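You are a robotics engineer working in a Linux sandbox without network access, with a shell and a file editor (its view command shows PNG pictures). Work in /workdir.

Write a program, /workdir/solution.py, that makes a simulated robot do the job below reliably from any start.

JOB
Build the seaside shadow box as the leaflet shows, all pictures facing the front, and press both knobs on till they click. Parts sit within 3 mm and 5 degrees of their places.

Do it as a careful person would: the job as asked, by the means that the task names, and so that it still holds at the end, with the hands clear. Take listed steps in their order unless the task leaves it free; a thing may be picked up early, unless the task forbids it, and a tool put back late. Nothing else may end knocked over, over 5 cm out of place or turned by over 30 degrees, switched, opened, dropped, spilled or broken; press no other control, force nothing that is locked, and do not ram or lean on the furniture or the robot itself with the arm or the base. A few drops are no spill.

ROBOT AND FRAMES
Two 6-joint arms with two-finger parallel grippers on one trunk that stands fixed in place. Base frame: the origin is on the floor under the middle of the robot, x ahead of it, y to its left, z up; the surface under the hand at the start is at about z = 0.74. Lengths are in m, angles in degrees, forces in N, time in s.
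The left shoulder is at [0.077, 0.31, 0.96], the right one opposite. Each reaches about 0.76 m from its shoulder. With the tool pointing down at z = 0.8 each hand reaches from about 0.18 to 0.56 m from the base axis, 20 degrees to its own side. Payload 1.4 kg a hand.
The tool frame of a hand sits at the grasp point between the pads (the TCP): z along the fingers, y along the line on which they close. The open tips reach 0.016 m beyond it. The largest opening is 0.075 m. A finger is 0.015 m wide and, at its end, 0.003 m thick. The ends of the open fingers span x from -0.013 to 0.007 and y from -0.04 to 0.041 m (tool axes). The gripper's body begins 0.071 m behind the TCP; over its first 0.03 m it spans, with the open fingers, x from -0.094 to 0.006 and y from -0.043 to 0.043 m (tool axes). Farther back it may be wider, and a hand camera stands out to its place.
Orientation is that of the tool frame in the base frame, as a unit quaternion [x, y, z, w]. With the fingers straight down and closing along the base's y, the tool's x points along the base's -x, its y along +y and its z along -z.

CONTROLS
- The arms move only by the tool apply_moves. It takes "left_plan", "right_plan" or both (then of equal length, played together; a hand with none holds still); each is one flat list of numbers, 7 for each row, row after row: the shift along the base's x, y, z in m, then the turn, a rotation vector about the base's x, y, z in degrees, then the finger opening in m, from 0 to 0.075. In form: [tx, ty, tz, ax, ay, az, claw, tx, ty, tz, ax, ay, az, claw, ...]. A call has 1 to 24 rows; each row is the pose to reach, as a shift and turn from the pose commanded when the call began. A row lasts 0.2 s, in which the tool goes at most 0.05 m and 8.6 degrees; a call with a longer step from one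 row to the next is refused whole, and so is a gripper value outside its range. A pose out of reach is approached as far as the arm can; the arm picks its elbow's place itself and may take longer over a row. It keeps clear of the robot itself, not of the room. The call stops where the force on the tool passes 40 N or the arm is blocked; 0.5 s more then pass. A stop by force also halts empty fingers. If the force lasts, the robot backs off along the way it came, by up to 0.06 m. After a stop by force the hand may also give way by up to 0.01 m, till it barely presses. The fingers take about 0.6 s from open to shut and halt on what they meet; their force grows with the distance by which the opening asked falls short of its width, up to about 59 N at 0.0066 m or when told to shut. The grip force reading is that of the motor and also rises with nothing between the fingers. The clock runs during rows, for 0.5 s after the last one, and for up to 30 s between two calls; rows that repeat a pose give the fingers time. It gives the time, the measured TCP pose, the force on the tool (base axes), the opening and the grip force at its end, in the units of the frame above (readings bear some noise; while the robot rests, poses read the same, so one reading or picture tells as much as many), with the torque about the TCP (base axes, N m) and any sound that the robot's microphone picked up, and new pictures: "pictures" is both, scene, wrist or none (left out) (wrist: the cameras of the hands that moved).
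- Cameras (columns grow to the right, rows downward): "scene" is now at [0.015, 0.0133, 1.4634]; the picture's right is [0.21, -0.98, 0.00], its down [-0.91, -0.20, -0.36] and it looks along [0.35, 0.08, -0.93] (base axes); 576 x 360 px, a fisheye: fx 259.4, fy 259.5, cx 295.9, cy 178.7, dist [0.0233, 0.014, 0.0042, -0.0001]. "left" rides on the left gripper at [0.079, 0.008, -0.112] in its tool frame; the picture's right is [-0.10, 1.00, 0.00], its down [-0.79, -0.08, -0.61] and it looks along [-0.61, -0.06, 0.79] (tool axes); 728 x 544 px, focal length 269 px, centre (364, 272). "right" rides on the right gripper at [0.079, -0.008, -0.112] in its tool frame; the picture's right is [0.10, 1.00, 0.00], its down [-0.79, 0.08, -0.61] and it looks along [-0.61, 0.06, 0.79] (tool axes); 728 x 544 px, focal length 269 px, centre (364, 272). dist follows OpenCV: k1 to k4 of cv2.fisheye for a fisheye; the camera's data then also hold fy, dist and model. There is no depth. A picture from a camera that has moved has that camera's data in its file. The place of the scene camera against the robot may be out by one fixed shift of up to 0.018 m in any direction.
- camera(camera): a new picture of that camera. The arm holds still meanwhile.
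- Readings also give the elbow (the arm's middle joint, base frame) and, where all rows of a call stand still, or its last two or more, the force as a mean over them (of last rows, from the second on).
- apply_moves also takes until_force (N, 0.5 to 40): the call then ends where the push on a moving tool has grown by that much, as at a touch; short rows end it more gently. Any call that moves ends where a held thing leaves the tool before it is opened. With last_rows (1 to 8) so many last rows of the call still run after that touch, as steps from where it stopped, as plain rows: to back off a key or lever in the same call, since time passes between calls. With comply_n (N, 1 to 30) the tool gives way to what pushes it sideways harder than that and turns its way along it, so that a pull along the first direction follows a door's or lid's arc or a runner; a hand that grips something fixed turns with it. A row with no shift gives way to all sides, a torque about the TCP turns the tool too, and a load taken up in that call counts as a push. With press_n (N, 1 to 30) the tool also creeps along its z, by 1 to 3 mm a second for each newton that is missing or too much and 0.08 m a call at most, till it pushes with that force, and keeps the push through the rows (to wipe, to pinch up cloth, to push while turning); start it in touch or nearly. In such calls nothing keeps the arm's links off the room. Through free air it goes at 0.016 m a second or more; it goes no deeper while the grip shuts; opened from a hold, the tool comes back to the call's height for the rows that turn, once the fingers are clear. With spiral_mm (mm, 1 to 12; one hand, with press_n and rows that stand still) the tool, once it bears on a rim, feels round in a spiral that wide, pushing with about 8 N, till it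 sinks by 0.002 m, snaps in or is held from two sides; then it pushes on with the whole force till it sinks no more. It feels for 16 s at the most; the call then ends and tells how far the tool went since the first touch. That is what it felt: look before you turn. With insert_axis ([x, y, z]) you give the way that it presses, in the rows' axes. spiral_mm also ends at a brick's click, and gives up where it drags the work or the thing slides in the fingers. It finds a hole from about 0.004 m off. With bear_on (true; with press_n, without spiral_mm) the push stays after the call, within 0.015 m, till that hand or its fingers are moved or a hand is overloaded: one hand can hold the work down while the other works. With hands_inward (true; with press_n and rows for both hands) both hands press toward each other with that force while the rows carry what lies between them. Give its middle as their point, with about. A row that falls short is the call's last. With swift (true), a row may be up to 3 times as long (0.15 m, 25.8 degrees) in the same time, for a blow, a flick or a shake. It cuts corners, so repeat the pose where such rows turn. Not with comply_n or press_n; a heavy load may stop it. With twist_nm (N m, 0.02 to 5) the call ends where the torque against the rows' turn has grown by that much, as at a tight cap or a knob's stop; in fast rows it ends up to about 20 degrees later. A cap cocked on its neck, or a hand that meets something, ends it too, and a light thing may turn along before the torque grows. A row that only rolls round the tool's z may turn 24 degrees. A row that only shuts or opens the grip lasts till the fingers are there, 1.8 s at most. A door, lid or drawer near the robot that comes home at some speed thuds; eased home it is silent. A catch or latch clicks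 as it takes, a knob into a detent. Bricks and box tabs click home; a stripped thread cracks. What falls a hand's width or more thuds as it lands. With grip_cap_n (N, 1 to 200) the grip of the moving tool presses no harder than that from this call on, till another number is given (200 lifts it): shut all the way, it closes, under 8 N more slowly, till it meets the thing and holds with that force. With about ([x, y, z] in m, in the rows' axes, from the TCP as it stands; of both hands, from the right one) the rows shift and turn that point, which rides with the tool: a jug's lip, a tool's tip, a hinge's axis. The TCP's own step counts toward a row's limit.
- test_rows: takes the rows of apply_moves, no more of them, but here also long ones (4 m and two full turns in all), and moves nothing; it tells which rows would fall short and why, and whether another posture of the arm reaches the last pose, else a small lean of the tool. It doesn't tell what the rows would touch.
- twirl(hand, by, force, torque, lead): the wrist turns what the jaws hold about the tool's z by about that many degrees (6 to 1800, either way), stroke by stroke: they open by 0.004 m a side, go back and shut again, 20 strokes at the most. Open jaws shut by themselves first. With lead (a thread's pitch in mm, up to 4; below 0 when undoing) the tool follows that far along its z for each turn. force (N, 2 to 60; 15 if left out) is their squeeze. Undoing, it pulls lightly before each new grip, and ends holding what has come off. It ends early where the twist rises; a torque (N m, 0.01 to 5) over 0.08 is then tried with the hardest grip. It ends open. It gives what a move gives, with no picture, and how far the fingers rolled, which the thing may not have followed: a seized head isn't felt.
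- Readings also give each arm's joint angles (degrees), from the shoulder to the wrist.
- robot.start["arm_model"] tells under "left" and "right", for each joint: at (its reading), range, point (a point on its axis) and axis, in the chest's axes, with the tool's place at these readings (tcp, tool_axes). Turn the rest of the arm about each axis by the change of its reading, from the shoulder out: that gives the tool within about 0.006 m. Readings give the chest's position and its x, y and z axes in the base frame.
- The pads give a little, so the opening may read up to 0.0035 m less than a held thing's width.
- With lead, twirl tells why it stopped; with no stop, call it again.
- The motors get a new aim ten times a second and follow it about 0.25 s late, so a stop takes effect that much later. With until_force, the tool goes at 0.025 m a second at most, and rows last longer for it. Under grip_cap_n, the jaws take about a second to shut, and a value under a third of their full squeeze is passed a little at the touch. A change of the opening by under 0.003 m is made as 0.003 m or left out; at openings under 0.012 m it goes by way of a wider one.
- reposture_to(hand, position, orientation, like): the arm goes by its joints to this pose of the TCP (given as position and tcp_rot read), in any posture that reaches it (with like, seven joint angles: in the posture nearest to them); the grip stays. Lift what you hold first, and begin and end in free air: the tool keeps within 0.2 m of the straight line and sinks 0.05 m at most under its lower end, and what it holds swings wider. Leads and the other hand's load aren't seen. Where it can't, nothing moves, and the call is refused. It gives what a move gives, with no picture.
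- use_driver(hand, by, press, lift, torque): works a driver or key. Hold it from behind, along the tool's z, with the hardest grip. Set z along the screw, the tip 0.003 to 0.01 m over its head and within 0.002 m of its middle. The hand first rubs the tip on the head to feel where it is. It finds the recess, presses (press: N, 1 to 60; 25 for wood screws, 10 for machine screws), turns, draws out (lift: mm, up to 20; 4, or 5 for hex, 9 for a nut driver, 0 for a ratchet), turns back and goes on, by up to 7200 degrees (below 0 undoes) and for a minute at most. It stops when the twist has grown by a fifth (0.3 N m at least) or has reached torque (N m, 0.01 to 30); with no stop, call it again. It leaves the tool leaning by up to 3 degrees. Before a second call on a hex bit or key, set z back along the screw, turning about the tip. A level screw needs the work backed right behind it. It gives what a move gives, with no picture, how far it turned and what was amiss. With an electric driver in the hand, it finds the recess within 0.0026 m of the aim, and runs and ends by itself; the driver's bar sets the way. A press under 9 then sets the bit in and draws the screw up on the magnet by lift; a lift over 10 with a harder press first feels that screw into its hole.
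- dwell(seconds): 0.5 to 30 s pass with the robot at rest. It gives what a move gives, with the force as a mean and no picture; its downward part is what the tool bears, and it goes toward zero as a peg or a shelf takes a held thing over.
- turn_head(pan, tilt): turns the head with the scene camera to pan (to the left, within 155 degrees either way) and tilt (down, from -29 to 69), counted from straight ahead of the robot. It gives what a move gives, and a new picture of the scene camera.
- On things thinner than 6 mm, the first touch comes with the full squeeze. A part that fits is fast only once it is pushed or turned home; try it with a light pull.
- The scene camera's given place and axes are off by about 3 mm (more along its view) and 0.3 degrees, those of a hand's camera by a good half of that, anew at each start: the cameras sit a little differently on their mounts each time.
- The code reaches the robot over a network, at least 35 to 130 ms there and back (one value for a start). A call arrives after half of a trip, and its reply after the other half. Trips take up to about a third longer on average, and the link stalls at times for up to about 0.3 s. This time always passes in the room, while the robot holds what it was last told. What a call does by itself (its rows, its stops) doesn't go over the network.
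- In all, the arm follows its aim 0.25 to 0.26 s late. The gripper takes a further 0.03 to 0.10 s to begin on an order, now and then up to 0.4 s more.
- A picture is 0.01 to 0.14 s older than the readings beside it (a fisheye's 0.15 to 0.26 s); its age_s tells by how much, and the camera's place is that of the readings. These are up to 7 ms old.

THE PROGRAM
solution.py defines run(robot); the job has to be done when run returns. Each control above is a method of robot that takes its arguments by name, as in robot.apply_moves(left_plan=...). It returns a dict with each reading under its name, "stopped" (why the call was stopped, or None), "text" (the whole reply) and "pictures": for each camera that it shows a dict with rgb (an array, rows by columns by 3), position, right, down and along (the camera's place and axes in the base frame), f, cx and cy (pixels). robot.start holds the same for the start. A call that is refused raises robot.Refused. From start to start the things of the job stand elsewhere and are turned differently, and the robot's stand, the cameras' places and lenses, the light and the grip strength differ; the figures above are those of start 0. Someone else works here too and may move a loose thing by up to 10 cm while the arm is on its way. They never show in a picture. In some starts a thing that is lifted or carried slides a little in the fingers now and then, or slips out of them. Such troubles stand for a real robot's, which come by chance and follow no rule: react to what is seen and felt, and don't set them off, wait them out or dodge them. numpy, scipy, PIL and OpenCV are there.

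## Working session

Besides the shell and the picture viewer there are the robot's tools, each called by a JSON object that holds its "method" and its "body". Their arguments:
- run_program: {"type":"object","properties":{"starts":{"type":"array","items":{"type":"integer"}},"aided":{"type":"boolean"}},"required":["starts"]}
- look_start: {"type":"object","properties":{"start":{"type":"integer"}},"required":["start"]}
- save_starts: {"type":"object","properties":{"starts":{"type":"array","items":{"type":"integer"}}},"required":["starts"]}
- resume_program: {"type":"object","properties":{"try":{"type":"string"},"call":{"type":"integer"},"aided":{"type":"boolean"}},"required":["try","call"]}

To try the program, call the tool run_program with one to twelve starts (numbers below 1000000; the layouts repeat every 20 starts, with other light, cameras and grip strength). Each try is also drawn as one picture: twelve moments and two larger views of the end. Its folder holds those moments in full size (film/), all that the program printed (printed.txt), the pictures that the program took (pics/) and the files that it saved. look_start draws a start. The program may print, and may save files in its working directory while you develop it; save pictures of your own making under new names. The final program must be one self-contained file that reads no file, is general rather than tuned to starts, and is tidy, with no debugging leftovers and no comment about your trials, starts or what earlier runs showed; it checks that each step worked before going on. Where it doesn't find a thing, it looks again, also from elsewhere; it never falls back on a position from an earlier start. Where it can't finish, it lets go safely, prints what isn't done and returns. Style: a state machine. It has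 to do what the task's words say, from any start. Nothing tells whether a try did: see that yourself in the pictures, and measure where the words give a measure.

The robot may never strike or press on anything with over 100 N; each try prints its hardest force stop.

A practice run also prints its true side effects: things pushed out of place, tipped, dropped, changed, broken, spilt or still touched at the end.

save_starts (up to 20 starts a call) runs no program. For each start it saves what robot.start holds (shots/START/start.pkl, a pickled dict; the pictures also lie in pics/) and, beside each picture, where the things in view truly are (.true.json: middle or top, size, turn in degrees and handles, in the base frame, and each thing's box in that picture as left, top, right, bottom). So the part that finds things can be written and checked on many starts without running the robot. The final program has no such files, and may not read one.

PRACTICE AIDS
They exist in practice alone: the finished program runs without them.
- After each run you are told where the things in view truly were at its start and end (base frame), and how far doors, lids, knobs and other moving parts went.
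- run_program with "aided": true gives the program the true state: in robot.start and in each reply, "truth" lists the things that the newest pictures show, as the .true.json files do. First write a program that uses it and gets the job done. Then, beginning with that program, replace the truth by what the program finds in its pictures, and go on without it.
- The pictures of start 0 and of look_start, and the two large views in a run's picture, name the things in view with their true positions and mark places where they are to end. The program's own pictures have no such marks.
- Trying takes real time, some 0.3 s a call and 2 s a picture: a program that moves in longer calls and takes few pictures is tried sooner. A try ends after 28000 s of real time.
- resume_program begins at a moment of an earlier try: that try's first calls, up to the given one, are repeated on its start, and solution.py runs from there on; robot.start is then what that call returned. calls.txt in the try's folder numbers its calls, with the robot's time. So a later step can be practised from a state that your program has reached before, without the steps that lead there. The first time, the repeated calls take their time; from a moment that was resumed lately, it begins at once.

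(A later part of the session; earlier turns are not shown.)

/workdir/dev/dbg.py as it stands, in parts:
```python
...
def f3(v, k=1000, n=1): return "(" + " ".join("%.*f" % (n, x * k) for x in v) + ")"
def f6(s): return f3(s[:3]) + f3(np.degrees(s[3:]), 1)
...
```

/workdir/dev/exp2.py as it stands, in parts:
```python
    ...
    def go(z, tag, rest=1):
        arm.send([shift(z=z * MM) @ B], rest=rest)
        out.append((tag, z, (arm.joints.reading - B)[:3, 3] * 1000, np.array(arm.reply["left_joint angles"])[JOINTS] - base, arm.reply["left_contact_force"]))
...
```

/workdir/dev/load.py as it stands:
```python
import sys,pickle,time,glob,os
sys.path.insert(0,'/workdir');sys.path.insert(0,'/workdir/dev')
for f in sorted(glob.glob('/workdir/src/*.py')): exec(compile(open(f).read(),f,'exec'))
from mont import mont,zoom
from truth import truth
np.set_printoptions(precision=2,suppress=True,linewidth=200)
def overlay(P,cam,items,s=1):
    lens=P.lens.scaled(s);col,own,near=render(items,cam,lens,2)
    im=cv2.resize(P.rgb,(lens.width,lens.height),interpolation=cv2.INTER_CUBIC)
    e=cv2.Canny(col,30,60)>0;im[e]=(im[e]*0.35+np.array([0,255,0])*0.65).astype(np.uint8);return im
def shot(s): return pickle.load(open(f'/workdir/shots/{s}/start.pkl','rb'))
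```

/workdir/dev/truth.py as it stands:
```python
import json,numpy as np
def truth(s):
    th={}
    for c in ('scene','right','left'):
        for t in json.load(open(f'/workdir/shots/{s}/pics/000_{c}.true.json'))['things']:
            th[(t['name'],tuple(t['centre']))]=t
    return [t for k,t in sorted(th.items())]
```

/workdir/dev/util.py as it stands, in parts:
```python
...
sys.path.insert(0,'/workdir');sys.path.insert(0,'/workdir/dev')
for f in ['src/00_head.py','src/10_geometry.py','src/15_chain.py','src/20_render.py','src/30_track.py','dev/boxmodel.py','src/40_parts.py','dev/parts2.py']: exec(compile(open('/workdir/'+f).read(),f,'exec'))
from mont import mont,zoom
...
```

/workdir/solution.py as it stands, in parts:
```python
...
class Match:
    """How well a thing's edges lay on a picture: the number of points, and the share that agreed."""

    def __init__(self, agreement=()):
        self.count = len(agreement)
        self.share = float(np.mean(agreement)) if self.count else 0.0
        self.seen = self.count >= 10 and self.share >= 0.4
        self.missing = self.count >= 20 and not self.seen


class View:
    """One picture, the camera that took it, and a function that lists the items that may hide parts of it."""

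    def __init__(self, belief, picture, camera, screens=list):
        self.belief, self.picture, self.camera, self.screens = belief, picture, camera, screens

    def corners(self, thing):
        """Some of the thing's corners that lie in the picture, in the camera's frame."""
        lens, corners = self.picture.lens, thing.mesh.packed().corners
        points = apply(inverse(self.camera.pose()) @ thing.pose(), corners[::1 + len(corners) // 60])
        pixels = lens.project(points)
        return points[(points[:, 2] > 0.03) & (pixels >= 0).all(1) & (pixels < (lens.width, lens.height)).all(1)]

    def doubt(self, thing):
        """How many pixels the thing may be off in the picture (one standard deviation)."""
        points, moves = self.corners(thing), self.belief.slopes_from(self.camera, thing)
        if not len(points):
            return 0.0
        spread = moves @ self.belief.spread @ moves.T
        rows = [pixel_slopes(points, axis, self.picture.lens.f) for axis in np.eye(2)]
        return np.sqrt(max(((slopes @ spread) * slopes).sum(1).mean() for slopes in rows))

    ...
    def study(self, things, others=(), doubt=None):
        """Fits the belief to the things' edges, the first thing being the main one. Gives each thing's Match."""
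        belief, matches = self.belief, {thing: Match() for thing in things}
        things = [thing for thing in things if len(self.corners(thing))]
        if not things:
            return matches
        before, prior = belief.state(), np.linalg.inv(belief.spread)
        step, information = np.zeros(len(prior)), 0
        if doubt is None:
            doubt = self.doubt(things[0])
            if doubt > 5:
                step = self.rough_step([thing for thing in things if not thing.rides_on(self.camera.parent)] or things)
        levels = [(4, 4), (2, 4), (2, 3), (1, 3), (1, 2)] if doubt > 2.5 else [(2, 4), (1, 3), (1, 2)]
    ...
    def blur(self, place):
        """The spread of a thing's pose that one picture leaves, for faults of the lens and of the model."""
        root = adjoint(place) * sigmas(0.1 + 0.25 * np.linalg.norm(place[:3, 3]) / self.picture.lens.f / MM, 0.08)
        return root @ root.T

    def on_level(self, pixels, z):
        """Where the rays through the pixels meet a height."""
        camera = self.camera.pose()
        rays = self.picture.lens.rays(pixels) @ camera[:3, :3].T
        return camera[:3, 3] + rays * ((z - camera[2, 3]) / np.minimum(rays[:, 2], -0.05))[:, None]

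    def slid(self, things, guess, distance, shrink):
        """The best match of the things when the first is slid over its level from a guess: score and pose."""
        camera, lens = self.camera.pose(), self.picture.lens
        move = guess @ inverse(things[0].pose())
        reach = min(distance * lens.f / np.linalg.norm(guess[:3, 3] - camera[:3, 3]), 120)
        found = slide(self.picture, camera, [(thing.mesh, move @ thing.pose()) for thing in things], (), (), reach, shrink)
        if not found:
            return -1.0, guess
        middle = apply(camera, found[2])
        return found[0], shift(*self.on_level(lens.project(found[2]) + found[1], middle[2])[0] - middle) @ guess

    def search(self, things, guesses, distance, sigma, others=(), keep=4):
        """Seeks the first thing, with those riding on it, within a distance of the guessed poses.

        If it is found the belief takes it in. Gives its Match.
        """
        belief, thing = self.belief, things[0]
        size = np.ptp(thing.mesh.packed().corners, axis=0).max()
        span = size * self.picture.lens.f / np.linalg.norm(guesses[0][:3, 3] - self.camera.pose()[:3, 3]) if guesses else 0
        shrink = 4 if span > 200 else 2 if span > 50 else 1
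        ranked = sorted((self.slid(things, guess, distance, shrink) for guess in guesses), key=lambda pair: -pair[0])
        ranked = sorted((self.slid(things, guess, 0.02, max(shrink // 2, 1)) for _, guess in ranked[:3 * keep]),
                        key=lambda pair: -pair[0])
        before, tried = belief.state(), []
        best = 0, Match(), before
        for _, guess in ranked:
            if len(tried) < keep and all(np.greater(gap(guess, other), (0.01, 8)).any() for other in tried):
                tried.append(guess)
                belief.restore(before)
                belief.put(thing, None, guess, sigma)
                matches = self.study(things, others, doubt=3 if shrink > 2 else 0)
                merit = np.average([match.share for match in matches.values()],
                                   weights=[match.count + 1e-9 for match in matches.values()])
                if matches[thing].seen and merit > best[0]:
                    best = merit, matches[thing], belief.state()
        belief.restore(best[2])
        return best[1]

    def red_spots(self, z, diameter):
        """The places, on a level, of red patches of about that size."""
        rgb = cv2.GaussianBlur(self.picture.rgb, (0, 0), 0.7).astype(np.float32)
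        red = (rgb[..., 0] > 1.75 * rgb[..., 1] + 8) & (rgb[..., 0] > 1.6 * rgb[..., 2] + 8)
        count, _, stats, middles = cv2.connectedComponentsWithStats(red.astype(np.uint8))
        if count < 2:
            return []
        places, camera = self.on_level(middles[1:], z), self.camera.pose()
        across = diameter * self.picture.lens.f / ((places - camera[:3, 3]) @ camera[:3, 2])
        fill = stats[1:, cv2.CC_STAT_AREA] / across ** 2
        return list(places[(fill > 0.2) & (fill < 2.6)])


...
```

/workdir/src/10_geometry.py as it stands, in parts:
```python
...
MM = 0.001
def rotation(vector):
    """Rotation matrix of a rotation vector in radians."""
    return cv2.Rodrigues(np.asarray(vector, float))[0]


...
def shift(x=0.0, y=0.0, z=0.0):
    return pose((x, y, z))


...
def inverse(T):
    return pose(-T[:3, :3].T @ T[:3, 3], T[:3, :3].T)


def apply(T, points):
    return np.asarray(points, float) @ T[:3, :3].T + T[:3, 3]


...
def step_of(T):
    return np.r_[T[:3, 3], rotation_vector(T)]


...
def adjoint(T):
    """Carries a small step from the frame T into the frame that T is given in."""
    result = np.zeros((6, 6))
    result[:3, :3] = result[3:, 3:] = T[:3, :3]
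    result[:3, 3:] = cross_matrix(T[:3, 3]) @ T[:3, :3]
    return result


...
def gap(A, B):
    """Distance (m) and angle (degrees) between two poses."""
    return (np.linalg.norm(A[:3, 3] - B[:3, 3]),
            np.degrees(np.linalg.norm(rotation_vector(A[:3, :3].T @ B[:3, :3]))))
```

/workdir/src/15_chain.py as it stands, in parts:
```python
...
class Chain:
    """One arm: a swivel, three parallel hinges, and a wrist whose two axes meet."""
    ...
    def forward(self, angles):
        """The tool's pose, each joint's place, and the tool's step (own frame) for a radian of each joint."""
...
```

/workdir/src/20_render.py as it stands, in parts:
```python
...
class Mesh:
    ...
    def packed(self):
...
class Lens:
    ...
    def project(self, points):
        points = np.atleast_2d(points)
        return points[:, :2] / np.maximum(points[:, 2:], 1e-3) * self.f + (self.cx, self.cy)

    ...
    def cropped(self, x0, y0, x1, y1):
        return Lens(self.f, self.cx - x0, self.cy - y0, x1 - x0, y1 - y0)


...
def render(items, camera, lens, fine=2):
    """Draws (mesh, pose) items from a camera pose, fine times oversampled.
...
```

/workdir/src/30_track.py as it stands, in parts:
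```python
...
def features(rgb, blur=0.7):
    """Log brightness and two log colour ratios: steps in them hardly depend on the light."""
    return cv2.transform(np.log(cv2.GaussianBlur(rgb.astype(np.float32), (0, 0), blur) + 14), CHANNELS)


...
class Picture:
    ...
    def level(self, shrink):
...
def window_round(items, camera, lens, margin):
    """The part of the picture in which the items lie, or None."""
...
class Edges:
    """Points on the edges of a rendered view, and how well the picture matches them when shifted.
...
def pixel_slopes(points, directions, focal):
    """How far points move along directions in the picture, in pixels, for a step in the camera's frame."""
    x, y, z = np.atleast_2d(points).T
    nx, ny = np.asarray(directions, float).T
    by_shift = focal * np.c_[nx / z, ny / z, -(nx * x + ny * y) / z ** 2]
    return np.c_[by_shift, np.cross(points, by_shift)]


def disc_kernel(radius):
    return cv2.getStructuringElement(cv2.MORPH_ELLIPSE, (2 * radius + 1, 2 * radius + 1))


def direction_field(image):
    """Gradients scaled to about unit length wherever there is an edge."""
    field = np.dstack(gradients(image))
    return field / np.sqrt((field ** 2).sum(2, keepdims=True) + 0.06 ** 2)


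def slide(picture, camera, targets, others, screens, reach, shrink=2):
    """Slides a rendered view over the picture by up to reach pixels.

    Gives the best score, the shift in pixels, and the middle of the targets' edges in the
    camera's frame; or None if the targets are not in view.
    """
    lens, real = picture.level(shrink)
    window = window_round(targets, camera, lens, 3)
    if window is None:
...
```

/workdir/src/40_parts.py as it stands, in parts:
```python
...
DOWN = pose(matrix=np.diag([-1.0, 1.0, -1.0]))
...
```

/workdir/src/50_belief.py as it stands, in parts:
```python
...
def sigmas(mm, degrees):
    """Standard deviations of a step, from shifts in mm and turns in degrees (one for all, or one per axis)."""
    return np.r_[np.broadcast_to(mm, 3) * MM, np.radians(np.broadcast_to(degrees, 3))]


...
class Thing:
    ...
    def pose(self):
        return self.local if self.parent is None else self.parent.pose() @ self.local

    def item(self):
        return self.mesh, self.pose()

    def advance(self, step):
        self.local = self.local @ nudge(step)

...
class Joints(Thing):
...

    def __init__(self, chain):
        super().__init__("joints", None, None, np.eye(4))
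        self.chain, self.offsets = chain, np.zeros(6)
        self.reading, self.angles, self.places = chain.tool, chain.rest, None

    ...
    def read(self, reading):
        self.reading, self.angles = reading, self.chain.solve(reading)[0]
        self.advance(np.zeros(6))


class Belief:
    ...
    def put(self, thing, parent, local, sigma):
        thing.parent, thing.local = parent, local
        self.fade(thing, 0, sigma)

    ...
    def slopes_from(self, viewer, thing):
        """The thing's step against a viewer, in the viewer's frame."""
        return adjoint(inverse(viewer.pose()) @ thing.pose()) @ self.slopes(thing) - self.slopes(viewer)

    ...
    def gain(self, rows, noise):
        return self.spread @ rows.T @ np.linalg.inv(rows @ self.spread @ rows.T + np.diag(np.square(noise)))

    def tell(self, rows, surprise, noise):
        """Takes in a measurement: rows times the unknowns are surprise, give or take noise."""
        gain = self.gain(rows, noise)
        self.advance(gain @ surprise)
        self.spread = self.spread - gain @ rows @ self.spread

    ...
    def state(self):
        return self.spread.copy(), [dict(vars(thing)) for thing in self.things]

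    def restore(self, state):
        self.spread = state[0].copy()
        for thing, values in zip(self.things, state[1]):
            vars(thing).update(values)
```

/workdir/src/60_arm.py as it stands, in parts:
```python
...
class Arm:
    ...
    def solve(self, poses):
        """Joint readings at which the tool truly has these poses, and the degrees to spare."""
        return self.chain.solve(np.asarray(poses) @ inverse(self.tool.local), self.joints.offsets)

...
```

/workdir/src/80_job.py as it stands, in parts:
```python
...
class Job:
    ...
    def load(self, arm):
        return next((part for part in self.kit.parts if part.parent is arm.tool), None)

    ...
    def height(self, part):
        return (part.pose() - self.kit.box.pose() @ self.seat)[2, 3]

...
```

```bash
cd /workdir && cat > dev/off2.py <<'E'
exec(open('/workdir/dev/lk.py').read().split("if __name__")[0])
ch={k:Chain(shot(0),k) for k in('left','right')};ALL=[]
for s in range(8):
  D=pickle.load(open('/tmp/off_013_start%d.pkl'%s,'rb'))
  for side in ('left','right'):
    seen=[];A=[];B=[]
    for x in D:
        if x['side']!=side or any(np.abs(x['q']-q).max()<15 for q in seen):continue
        seen.append(x['q']);T,pl,J=ch[side].forward(x['q'])
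        A.append(np.c_[J,np.vstack([T[:3,:3].T,np.zeros((3,3))])]);B.append(x['e'])
    if len(A)<3: continue
    w=np.tile(1/sigmas(1.2,.35),len(A));A=np.vstack(A);B=np.concatenate(B)
    for name,pr in (('old',np.r_[np.radians([1,1,1,4,4,4]),[1e-6]*3]),('new',np.r_[np.radians([.7,.7,.7,4,4,4]),[.02]*3])):
        o=np.linalg.solve((A.T*w**2)@A+np.diag(pr**-2),(A.T*w**2)@B);r=(B-A@o).reshape(-1,6)
        T,pl,J=ch[side].forward(ch[side].rest)
        print(s,side[0],len(seen),name,'off',f3(np.degrees(o[:6]),1),'c',f3(o[6:]),'rms',f6(np.sqrt((r**2).mean(0))),'at rest',f3(T[:3,:3]@(J@o[:6])[:3]+o[6:]) if name=='new' else '')
    ALL.append((side,o))
for side in ch:
    print(side,ch[side].rest,ch[side].tool[:3,3])
    O=np.array([o for s,o in ALL if s==side]);best=[]
    for x in np.arange(.15,.55,.02):
      for y in np.arange(-.5,.5,.02):
        for z in (.8,.9,1.0):
          for yaw in (0,):
            q,sp=ch[side].solve(shift(x,y,z)@DOWN)
            if sp<0:continue
            T,pl,J=ch[side].forward(q);e=(T[:3,:3]@(J@O[:,:6].T)[:3]).T+O[:,6:];best.append((np.sqrt((e**2).mean())*1000,x,y,z))
    print(np.array(sorted(best)[:4]))
E
python3 dev/off2.py
```

```text
0 l 21 old off (0.3 2.4 -3.1 3.3 2.6 -6.3) c (0.0 -0.0 0.0) rms (4.3 2.6 1.6)(0.3 0.4 0.3) at rest 
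0 l 21 new off (1.0 0.3 -0.1 2.7 2.8 -5.6) c (12.3 -3.7 -1.1) rms (1.2 0.9 1.0)(0.2 0.4 0.3) at rest (1.6 -1.4 1.0)
0 r 13 old off (0.6 -2.6 3.3 -4.1 0.2 2.0) c (-0.0 0.0 0.0) rms (2.9 4.0 3.3)(0.2 0.4 0.1) at rest 
0 r 13 new off (-0.3 -0.3 0.5 -3.9 0.2 1.1) c (-13.8 0.9 2.5) rms (1.1 0.9 1.8)(0.2 0.3 0.1) at rest (-0.2 6.1 -0.9)
1 l 13 old off (-0.5 0.2 -0.1 -0.0 -1.0 -1.0) c (-0.0 0.0 -0.0) rms (1.6 1.1 1.7)(0.4 0.3 0.3) at rest 
1 l 13 new off (-0.3 0.7 -0.4 -0.2 -1.0 -0.9) c (-1.4 2.3 2.0) rms (1.5 0.9 1.6)(0.3 0.2 0.3) at rest (2.0 3.3 0.3)
1 r 4 old off (0.1 2.3 -2.7 3.3 1.2 -3.1) c (0.0 0.0 0.0) rms (2.4 4.0 1.8)(0.2 0.3 0.1) at rest 
1 r 4 new off (-0.1 -0.2 -0.3 3.7 1.1 -3.3) c (11.6 4.5 -6.8) rms (0.3 0.3 1.4)(0.1 0.1 0.2) at rest (0.1 -7.7 -2.6)
2 l 17 old off (0.6 1.4 -1.8 2.1 2.3 -4.9) c (0.0 -0.0 0.0) rms (2.6 2.2 1.4)(0.3 0.3 0.2) at rest 
2 l 17 new off (0.1 0.6 -1.0 2.5 2.3 -5.3) c (2.2 -6.3 -2.2) rms (1.4 0.8 0.9)(0.3 0.3 0.2) at rest (-6.5 -0.2 1.8)
2 r 4 old off (1.0 0.1 0.1 -0.1 2.3 -1.4) c (0.0 0.0 -0.0) rms (2.2 1.2 1.0)(0.4 0.2 0.1) at rest 
2 r 4 new off (0.4 -0.4 0.1 0.5 2.3 -1.9) c (1.2 4.7 -3.2) rms (0.3 0.8 1.0)(0.4 0.2 0.1) at rest (0.5 -2.6 -2.4)
3 l 6 old off (1.6 -1.1 1.4 -3.2 2.7 1.0) c (-0.0 -0.0 0.0) rms (3.1 1.8 2.8)(0.7 0.4 0.2) at rest 
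3 l 6 new off (0.1 1.1 -0.4 -3.7 2.6 -0.5) c (-15.6 -4.3 6.6) rms (1.3 0.5 0.9)(0.2 0.1 0.2) at rest (-3.6 11.5 2.6)
4 l 18 old off (-0.1 2.2 -3.0 3.5 1.8 1.3) c (0.0 -0.0 0.0) rms (3.8 3.7 2.0)(0.3 0.4 0.3) at rest 
4 l 18 new off (0.5 -0.3 0.3 3.1 1.9 1.8) c (13.8 -0.3 -3.2) rms (1.8 1.2 1.3)(0.3 0.4 0.3) at rest (-0.2 -6.1 0.0)
4 r 5 old off (-1.1 1.6 -2.0 3.2 -0.5 1.0) c (0.0 -0.0 0.0) rms (2.6 2.1 1.1)(0.3 0.3 0.2) at rest 
4 r 5 new off (-0.1 0.1 0.1 2.7 -0.2 1.9) c (10.4 -3.2 -1.6) rms (1.2 0.9 1.4)(0.2 0.3 0.2) at rest (-0.1 -6.7 -0.2)
5 l 20 old off (-0.7 0.3 -0.2 0.6 -1.2 0.2) c (0.0 0.0 -0.0) rms (2.1 1.6 1.4)(0.3 0.4 0.2) at rest 
5 l 20 new off (-0.2 -0.1 0.3 0.5 -1.2 0.7) c (3.8 2.8 -0.2) rms (1.6 1.1 1.7)(0.3 0.4 0.2) at rest (2.4 -1.8 -1.1)
5 r 12 old off (0.7 -0.3 0.7 -1.1 1.4 -0.9) c (-0.0 -0.0 -0.0) rms (0.9 0.8 1.7)(0.2 0.3 0.3) at rest 
5 r 12 new off (0.6 -0.3 0.2 -0.7 1.4 -1.0) c (-1.0 0.2 -1.9) rms (0.9 0.7 1.7)(0.2 0.3 0.3) at rest (0.9 -1.1 -2.5)
6 l 14 old off (-1.7 3.1 -4.2 5.6 -1.0 -3.6) c (0.0 -0.0 0.0) rms (3.7 1.9 1.4)(0.5 0.3 0.2) at rest 
6 l 14 new off (-0.3 0.9 -0.8 4.6 -0.6 -2.4) c (15.5 3.3 -1.0) rms (1.1 1.3 1.0)(0.2 0.2 0.2) at rest (2.2 -3.4 0.7)
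6 r 8 old off (0.6 2.1 -3.2 3.8 2.4 -0.7) c (0.0 0.0 0.0) rms (3.2 2.6 2.1)(0.3 0.4 0.3) at rest 
6 r 8 new off (0.2 -0.1 -0.4 3.6 2.2 -1.0) c (10.5 4.8 -2.9) rms (1.8 0.7 0.6)(0.1 0.4 0.3) at rest (0.7 -6.6 0.9)
7 l 19 old off (0.7 -2.1 3.3 -4.3 -0.9 0.1) c (-0.0 0.0 0.0) rms (4.5 2.9 4.1)(0.6 0.5 0.3) at rest 
7 l 19 new off (-0.4 0.5 0.0 -4.0 -1.1 -1.0) c (-16.3 2.2 3.0) rms (1.6 1.0 1.6)(0.4 0.3 0.2) at rest (-0.9 10.5 -1.9)
7 r 11 old off (0.7 -1.9 2.1 -2.6 0.6 0.3) c (-0.0 -0.0 0.0) rms (1.7 2.3 2.1)(0.2 0.4 0.2) at rest 
7 r 11 new off (0.2 -0.4 0.5 -2.6 0.6 -0.2) c (-8.4 -0.2 1.7) rms (0.9 0.8 1.1)(0.2 0.3 0.2) at rest (-0.5 2.7 -0.6)
left [-30.65   5.14  91.42  83.08  90.54 -30.57] [0.27 0.45 1.01]
[[1.88 0.33 0.32 0.8 ]
 [1.88 0.35 0.32 0.8 ]
 [1.89 0.31 0.32 0.8 ]
 [1.9  0.37 0.32 0.8 ]]
right [25.42  6.49 90.04 84.02 89.6  25.42] [ 0.28 -0.17  1.01]
[[ 1.16  0.43 -0.32  0.8 ]
 [ 1.16  0.45 -0.32  0.8 ]
 [ 1.17  0.41 -0.32  0.8 ]
 [ 1.18  0.47 -0.32  0.8 ]]
```

```bash
cd /workdir && cp -r src /tmp/src_013 && mkdir -p old && cp -r src old/src_013 && python3 - <<'E'
import re
def sub(f,a,b,n=1):
    s=open(f).read(); assert s.count(a)>=1,(f,a); open(f,'w').write(s.replace(a,b) if n==0 else s.replace(a,b,n))
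# belief
sub('src/50_belief.py','''    def __init__(self, chain):
        super().__init__("joints", None, None, np.eye(4))''','''    def __init__(self, chain, shoulder):
        super().__init__("joints", None, shoulder, np.eye(4))''')
sub('src/50_belief.py','''    def advance(self, step):
        for thing in self.things:''','''    def steer(self, thing, local, about, axes, sigma):
        """The thing is now at a new pose against its parent, as far as some axes of a frame in it go."""
        rows = np.zeros((6, len(self.spread)))
        rows[:, thing.span] = adjoint(inverse(about))
        self.tell(rows[axes], step_of(inverse(thing.local @ about) @ local @ about)[axes], sigma[axes])

    def advance(self, step):
        for thing in self.things:''')
# track: slide moves into View
s=open('src/30_track.py').read(); i=s.index('def slide(picture'); open('src/30_track.py','w').write(s[:i])
E
cat > src/55_view.py <<'E'
# ---------------------------------------------------------------------------
# Seeing: fitting the belief to one picture, and searching it for a thing
# ---------------------------------------------------------------------------
class Match:
    """How well a thing's edges lay on a picture: the number of points, and the share that agreed."""

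    def __init__(self, agreement=()):
        self.count = len(agreement)
        self.share = float(np.mean(agreement)) if self.count else 0.0
        self.seen = self.count >= 10 and self.share >= 0.4
        self.clear = self.seen and self.share >= 0.55
        self.missing = self.count >= 20 and not self.seen


class View:
    """One picture, the camera that took it, and a function that lists the items that may hide parts of it."""

    def __init__(self, belief, picture, camera, screens=list):
        self.belief, self.picture, self.camera, self.screens, self.fields = belief, picture, camera, screens, {}

    def corners(self, thing):
        """Some of the thing's corners that lie in the picture, in the camera's frame."""
        lens, corners = self.picture.lens, thing.mesh.packed().corners
        points = apply(inverse(self.camera.pose()) @ thing.pose(), corners[::1 + len(corners) // 60])
        pixels = lens.project(points)
        return points[(points[:, 2] > 0.03) & (pixels >= 0).all(1) & (pixels < (lens.width, lens.height)).all(1)]

    def doubt(self, thing):
        """How many pixels the thing may be off in the picture (one standard deviation)."""
        points, moves = self.corners(thing), self.belief.slopes_from(self.camera, thing)
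        if not len(points):
            return 0.0
        spread = moves @ self.belief.spread @ moves.T
        rows = [pixel_slopes(points, axis, self.picture.lens.f) for axis in np.eye(2)]
        return np.sqrt(max(((slopes @ spread) * slopes).sum(1).mean() for slopes in rows))

    def field(self, shrink):
        """The directions of the picture's edges, save where something screens it."""
        if shrink not in self.fields:
            lens, real = self.picture.level(shrink)
            hidden = (render(self.screens(), self.camera.pose(), lens, 1)[1] >= 0).astype(np.uint8)
            self.fields[shrink] = direction_field(real) * (cv2.dilate(hidden, disc_kernel(2)) == 0)[..., None]
        return self.fields[shrink]

    def slide(self, things, move, reach, shrink):
        """Draws the things, after a move, and slides the drawing over the picture by up to reach pixels.

        Gives the best score, the shift in pixels, and the middle of the things' edges in the
        camera's frame; or None if they are not in view.
        """
        lens, camera = self.picture.level(shrink)[0], self.camera.pose()
        items = [(thing.mesh, move @ thing.pose()) for thing in things]
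        window = window_round(items, camera, lens, 3)
        if window is None:
            return None
        crop = lens.cropped(*window)
        colour, owner, nearness = render(items, camera, crop)
        own = (owner >= 0).astype(np.uint8)
        template = direction_field(features(colour)) * cv2.dilate(own, disc_kernel(1))[..., None]
        weight = (template ** 2).sum(2)
        v, u = np.nonzero((weight > 0.3) & (own > 0))
        if len(u) < 8:
            return None
        r, (x0, y0, x1, y1) = int(np.ceil(reach / shrink)), window
        area = np.pad(self.field(shrink), ((r, r), (r, r), (0, 0)))[y0:y1 + 2 * r, x0:x1 + 2 * r]
        scores = sum(cv2.matchTemplate(area[..., k:k + 3].copy(), template[..., k:k + 3].copy(), cv2.TM_CCORR)
                     for k in (0, 3))
        _, best, _, place = cv2.minMaxLoc(scores / weight.sum())
        middle = crop.rays([[u.mean(), v.mean()]])[0] / nearness[v, u].mean()
        return best, (np.array(place) - r) * float(shrink), middle

    def span(self, thing, place):
        """The thing's size in the picture, in pixels, if it were at a pose."""
        size = np.ptp(thing.mesh.packed().corners, axis=0).max()
        return size * self.picture.lens.f / gap(place, self.camera.pose())[0]

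    def rough_step(self, things, axis):
        """A first step that lays the things roughly on the picture, by a turn about an axis and a shift."""
        lens, camera, place = self.picture.lens, self.camera.pose(), things[0].pose()
        moves = self.belief.slopes_from(self.camera, things[0])
        turning = axis @ camera[:3, :3] @ moves[3:]
        count = int(np.degrees(np.sqrt(turning @ self.belief.spread @ turning)))
        reach, shrink = min(3 * self.doubt(things[0]), 90), 2 if self.span(things[0], place) > 180 else 1
        best, step = -np.inf, np.zeros(len(turning))
        for angle in np.radians(2.5) * np.arange(-count, count + 1):
            spin = pose(place[:3, 3], rotation(axis * angle)) @ shift(*-place[:3, 3])
            found = self.slide(things, spin, reach, shrink)
            if found and found[0] > best:
                best, pixels, middle = found
                before = apply(inverse(spin @ camera) @ camera, middle)
                rows = np.vstack([pixel_slopes(before, np.eye(2), lens.f) @ moves, turning])
                surprise = np.r_[(lens.project(middle) - lens.project(before))[0] + pixels, angle]
                step = self.belief.gain(rows, (0.7, 0.7, np.radians(0.7))) @ surprise
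        return step

    def study(self, things, others=(), doubt=None, axis=None):
        """Fits the belief to the things' edges, the first thing being the main one. Gives each thing's Match.

        doubt is how many pixels that thing may be off, and axis the one about which it may be turned the most.
        """
        belief, matches = self.belief, {thing: Match() for thing in things}
        things = [thing for thing in things if len(self.corners(thing))]
        if not things:
            return matches
        before, prior = belief.state(), np.linalg.inv(belief.spread)
        step, information = np.zeros(len(prior)), 0
        if doubt is None:
            doubt = self.doubt(things[0])
            if doubt > 3.5:
                step = self.rough_step(things, self.camera.pose()[:3, 2] if axis is None else axis)
        levels = [(2, 4), (1, 3), (1, 2)]
        if self.span(things[0], things[0].pose()) < 120:
            levels = [(1, 4), (1, 3), (1, 2)]
        elif doubt > 2.5:
            levels = [(4, 4), (2, 4), (2, 3), (1, 3), (1, 2)]
        for shrink, reach in levels:
            belief.restore(before)
            belief.advance(step)
            camera = self.camera.pose()
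            edges = Edges(self.picture, camera, [thing.item() for thing in things],
                          [thing.item() for thing in others], self.screens(), shrink, reach)
            if not edges.count:
                continue
            maps = np.array([belief.slopes_from(self.camera, thing) for thing in things])
            blurs = [self.blur(inverse(camera) @ thing.pose()) for thing in things]
            result = edges.solve(maps, blurs, prior, step, [True] * len(things))
            if (shrink, reach) == levels[-1]:
                matches.update({thing: Match(result[2][edges.item == k]) for k, thing in enumerate(things)})
                result = edges.solve(maps, blurs, prior, step, [matches[thing].seen for thing in things])
                information = result[1]
            step = result[0]
        belief.restore(before)
        if any(match.seen for match in matches.values()):
            belief.advance(step)
            belief.spread = np.linalg.inv(prior + information)
        return matches

    def blur(self, place):
        """The spread of a thing's pose that one picture leaves, for faults of the lens and of the model."""
        root = adjoint(place) * sigmas(0.1 + 0.25 * np.linalg.norm(place[:3, 3]) / self.picture.lens.f / MM, 0.08)
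        return root @ root.T

    def on_level(self, pixels, z):
        """Where the rays through the pixels meet a height."""
        camera = self.camera.pose()
        rays = self.picture.lens.rays(pixels) @ camera[:3, :3].T
        return camera[:3, 3] + rays * ((z - camera[2, 3]) / np.minimum(rays[:, 2], -0.05))[:, None]

    def slid(self, things, guess, distance, shrink):
        """The best match of the things when the first is slid over its level from a guess: score and pose."""
        camera, lens = self.camera.pose(), self.picture.lens
        reach = min(distance * lens.f / gap(guess, camera)[0], 120)
        found = self.slide(things, guess @ inverse(things[0].pose()), reach, shrink)
        if not found:
            return -1.0, guess
        middle = apply(camera, found[2])
        return found[0], shift(*self.on_level(lens.project(found[2]) + found[1], middle[2])[0] - middle) @ guess

    def search(self, things, guesses, distance, sigma, others=(), keep=4):
        """Seeks the first thing, with those riding on it, within a distance of the guessed poses.

        If it is found the belief takes it in. Gives its Match.
        """
        belief, thing = self.belief, things[0]
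        span = self.span(thing, guesses[0]) if guesses else 0
        shrink = 4 if span > 200 else 2 if span > 50 else 1
        ranked = sorted((self.slid(things, guess, distance, shrink) for guess in guesses), key=lambda pair: -pair[0])
        ranked = sorted((self.slid(things, guess, 0.02, max(shrink // 2, 1)) for _, guess in ranked[:3 * keep]),
                        key=lambda pair: -pair[0])
        before, tried = belief.state(), []
        best = 0, Match(), before
        for _, guess in ranked:
            if len(tried) < keep and all(np.greater(gap(guess, other), (0.01, 8)).any() for other in tried):
                tried.append(guess)
                belief.restore(before)
                belief.put(thing, None, guess, sigma)
                matches = self.study(things, others, doubt=3 if shrink > 2 else 0)
                merit = np.average([match.share for match in matches.values()],
                                   weights=[match.count + 1e-9 for match in matches.values()])
                if matches[thing].seen and merit > best[0]:
                    best = merit, matches[thing], belief.state()
        belief.restore(best[2])
        return best[1]

    def red_spots(self, z, diameter):
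        """The places, on a level, of red patches of about that size."""
        rgb = cv2.GaussianBlur(self.picture.rgb, (0, 0), 0.7).astype(np.float32)
        red = (rgb[..., 0] > 1.75 * rgb[..., 1] + 8) & (rgb[..., 0] > 1.6 * rgb[..., 2] + 8)
        count, _, stats, middles = cv2.connectedComponentsWithStats(red.astype(np.uint8))
        if count < 2:
            return []
        places, camera = self.on_level(middles[1:], z), self.camera.pose()
        across = diameter * self.picture.lens.f / ((places - camera[:3, 3]) @ camera[:3, 2])
        fill = stats[1:, cv2.CC_STAT_AREA] / across ** 2
        return list(places[(fill > 0.2) & (fill < 2.6)])


E
python3 - <<'E'
exec(open('/workdir/dev/load.py').read())
c=Chain(shot(0),'left');print(c.limits, apply(inverse(c.tool),c.points), apply(inverse(c.tool),c.wrist))
print(c.points)
E
grep -n "heard" -r runs/013_start*/log.txt | head; grep -n "stopped\|left the tool" -r runs/0*/log.txt | cut -c1-260 | head
```

```text
[[-148.  173.]
 [ -88.  118.]
 [   2.  175.]
 [ -88.   88.]
 [   2.  178.]
 [-118.  118.]] [[ 0.21 -0.15  0.09]
 [ 0.19 -0.14  0.05]
 [ 0.17 -0.13 -0.21]
 [-0.04  0.   -0.24]
 [-0.08  0.02 -0.17]
 [-0.04  0.   -0.13]] [-0.04  0.   -0.17]
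[[0.06 0.3  0.92]
 [0.08 0.31 0.96]
 [0.1  0.32 1.22]
 [0.31 0.45 1.25]
 [0.35 0.47 1.18]
 [0.31 0.45 1.15]]
runs/013_start0/log.txt:525: 562 1041    TEXT ['heard: snap']
runs/013_start0/log.txt:563: 600 1134    TEXT ['heard: snap']
runs/013_start5/log.txt:456: 463  953    TEXT ['heard: snap']
runs/013_start5/log.txt:492: 494 1026    TEXT ['heard: snap']
runs/013_start7/log.txt:535: 566 1058    TEXT ['heard: snap']
runs/013_start7/log.txt:572: 599 1126    TEXT ['heard: snap']
runs/012_start3/log.txt:44:  30   83    TEXT ['stopped in row 13 (left hand): the held thing left the tool; the commanded pose is now the measured one']
runs/012_start3/log.txt:45:  30   83 TROUBLE the left arm was stopped: stopped in row 13 (left hand): the held thing left the tool; the commanded pose is now the measured one
runs/013_start0/log.txt:566: 602 1142    TEXT ['stopped in row 7 (right hand): the arm was blocked; the commanded pose is now the measured one']
runs/013_start0/log.txt:567: 602 1142 TROUBLE the right arm was stopped: stopped in row 7 (right hand): the arm was blocked; the commanded pose is now the measured one
```

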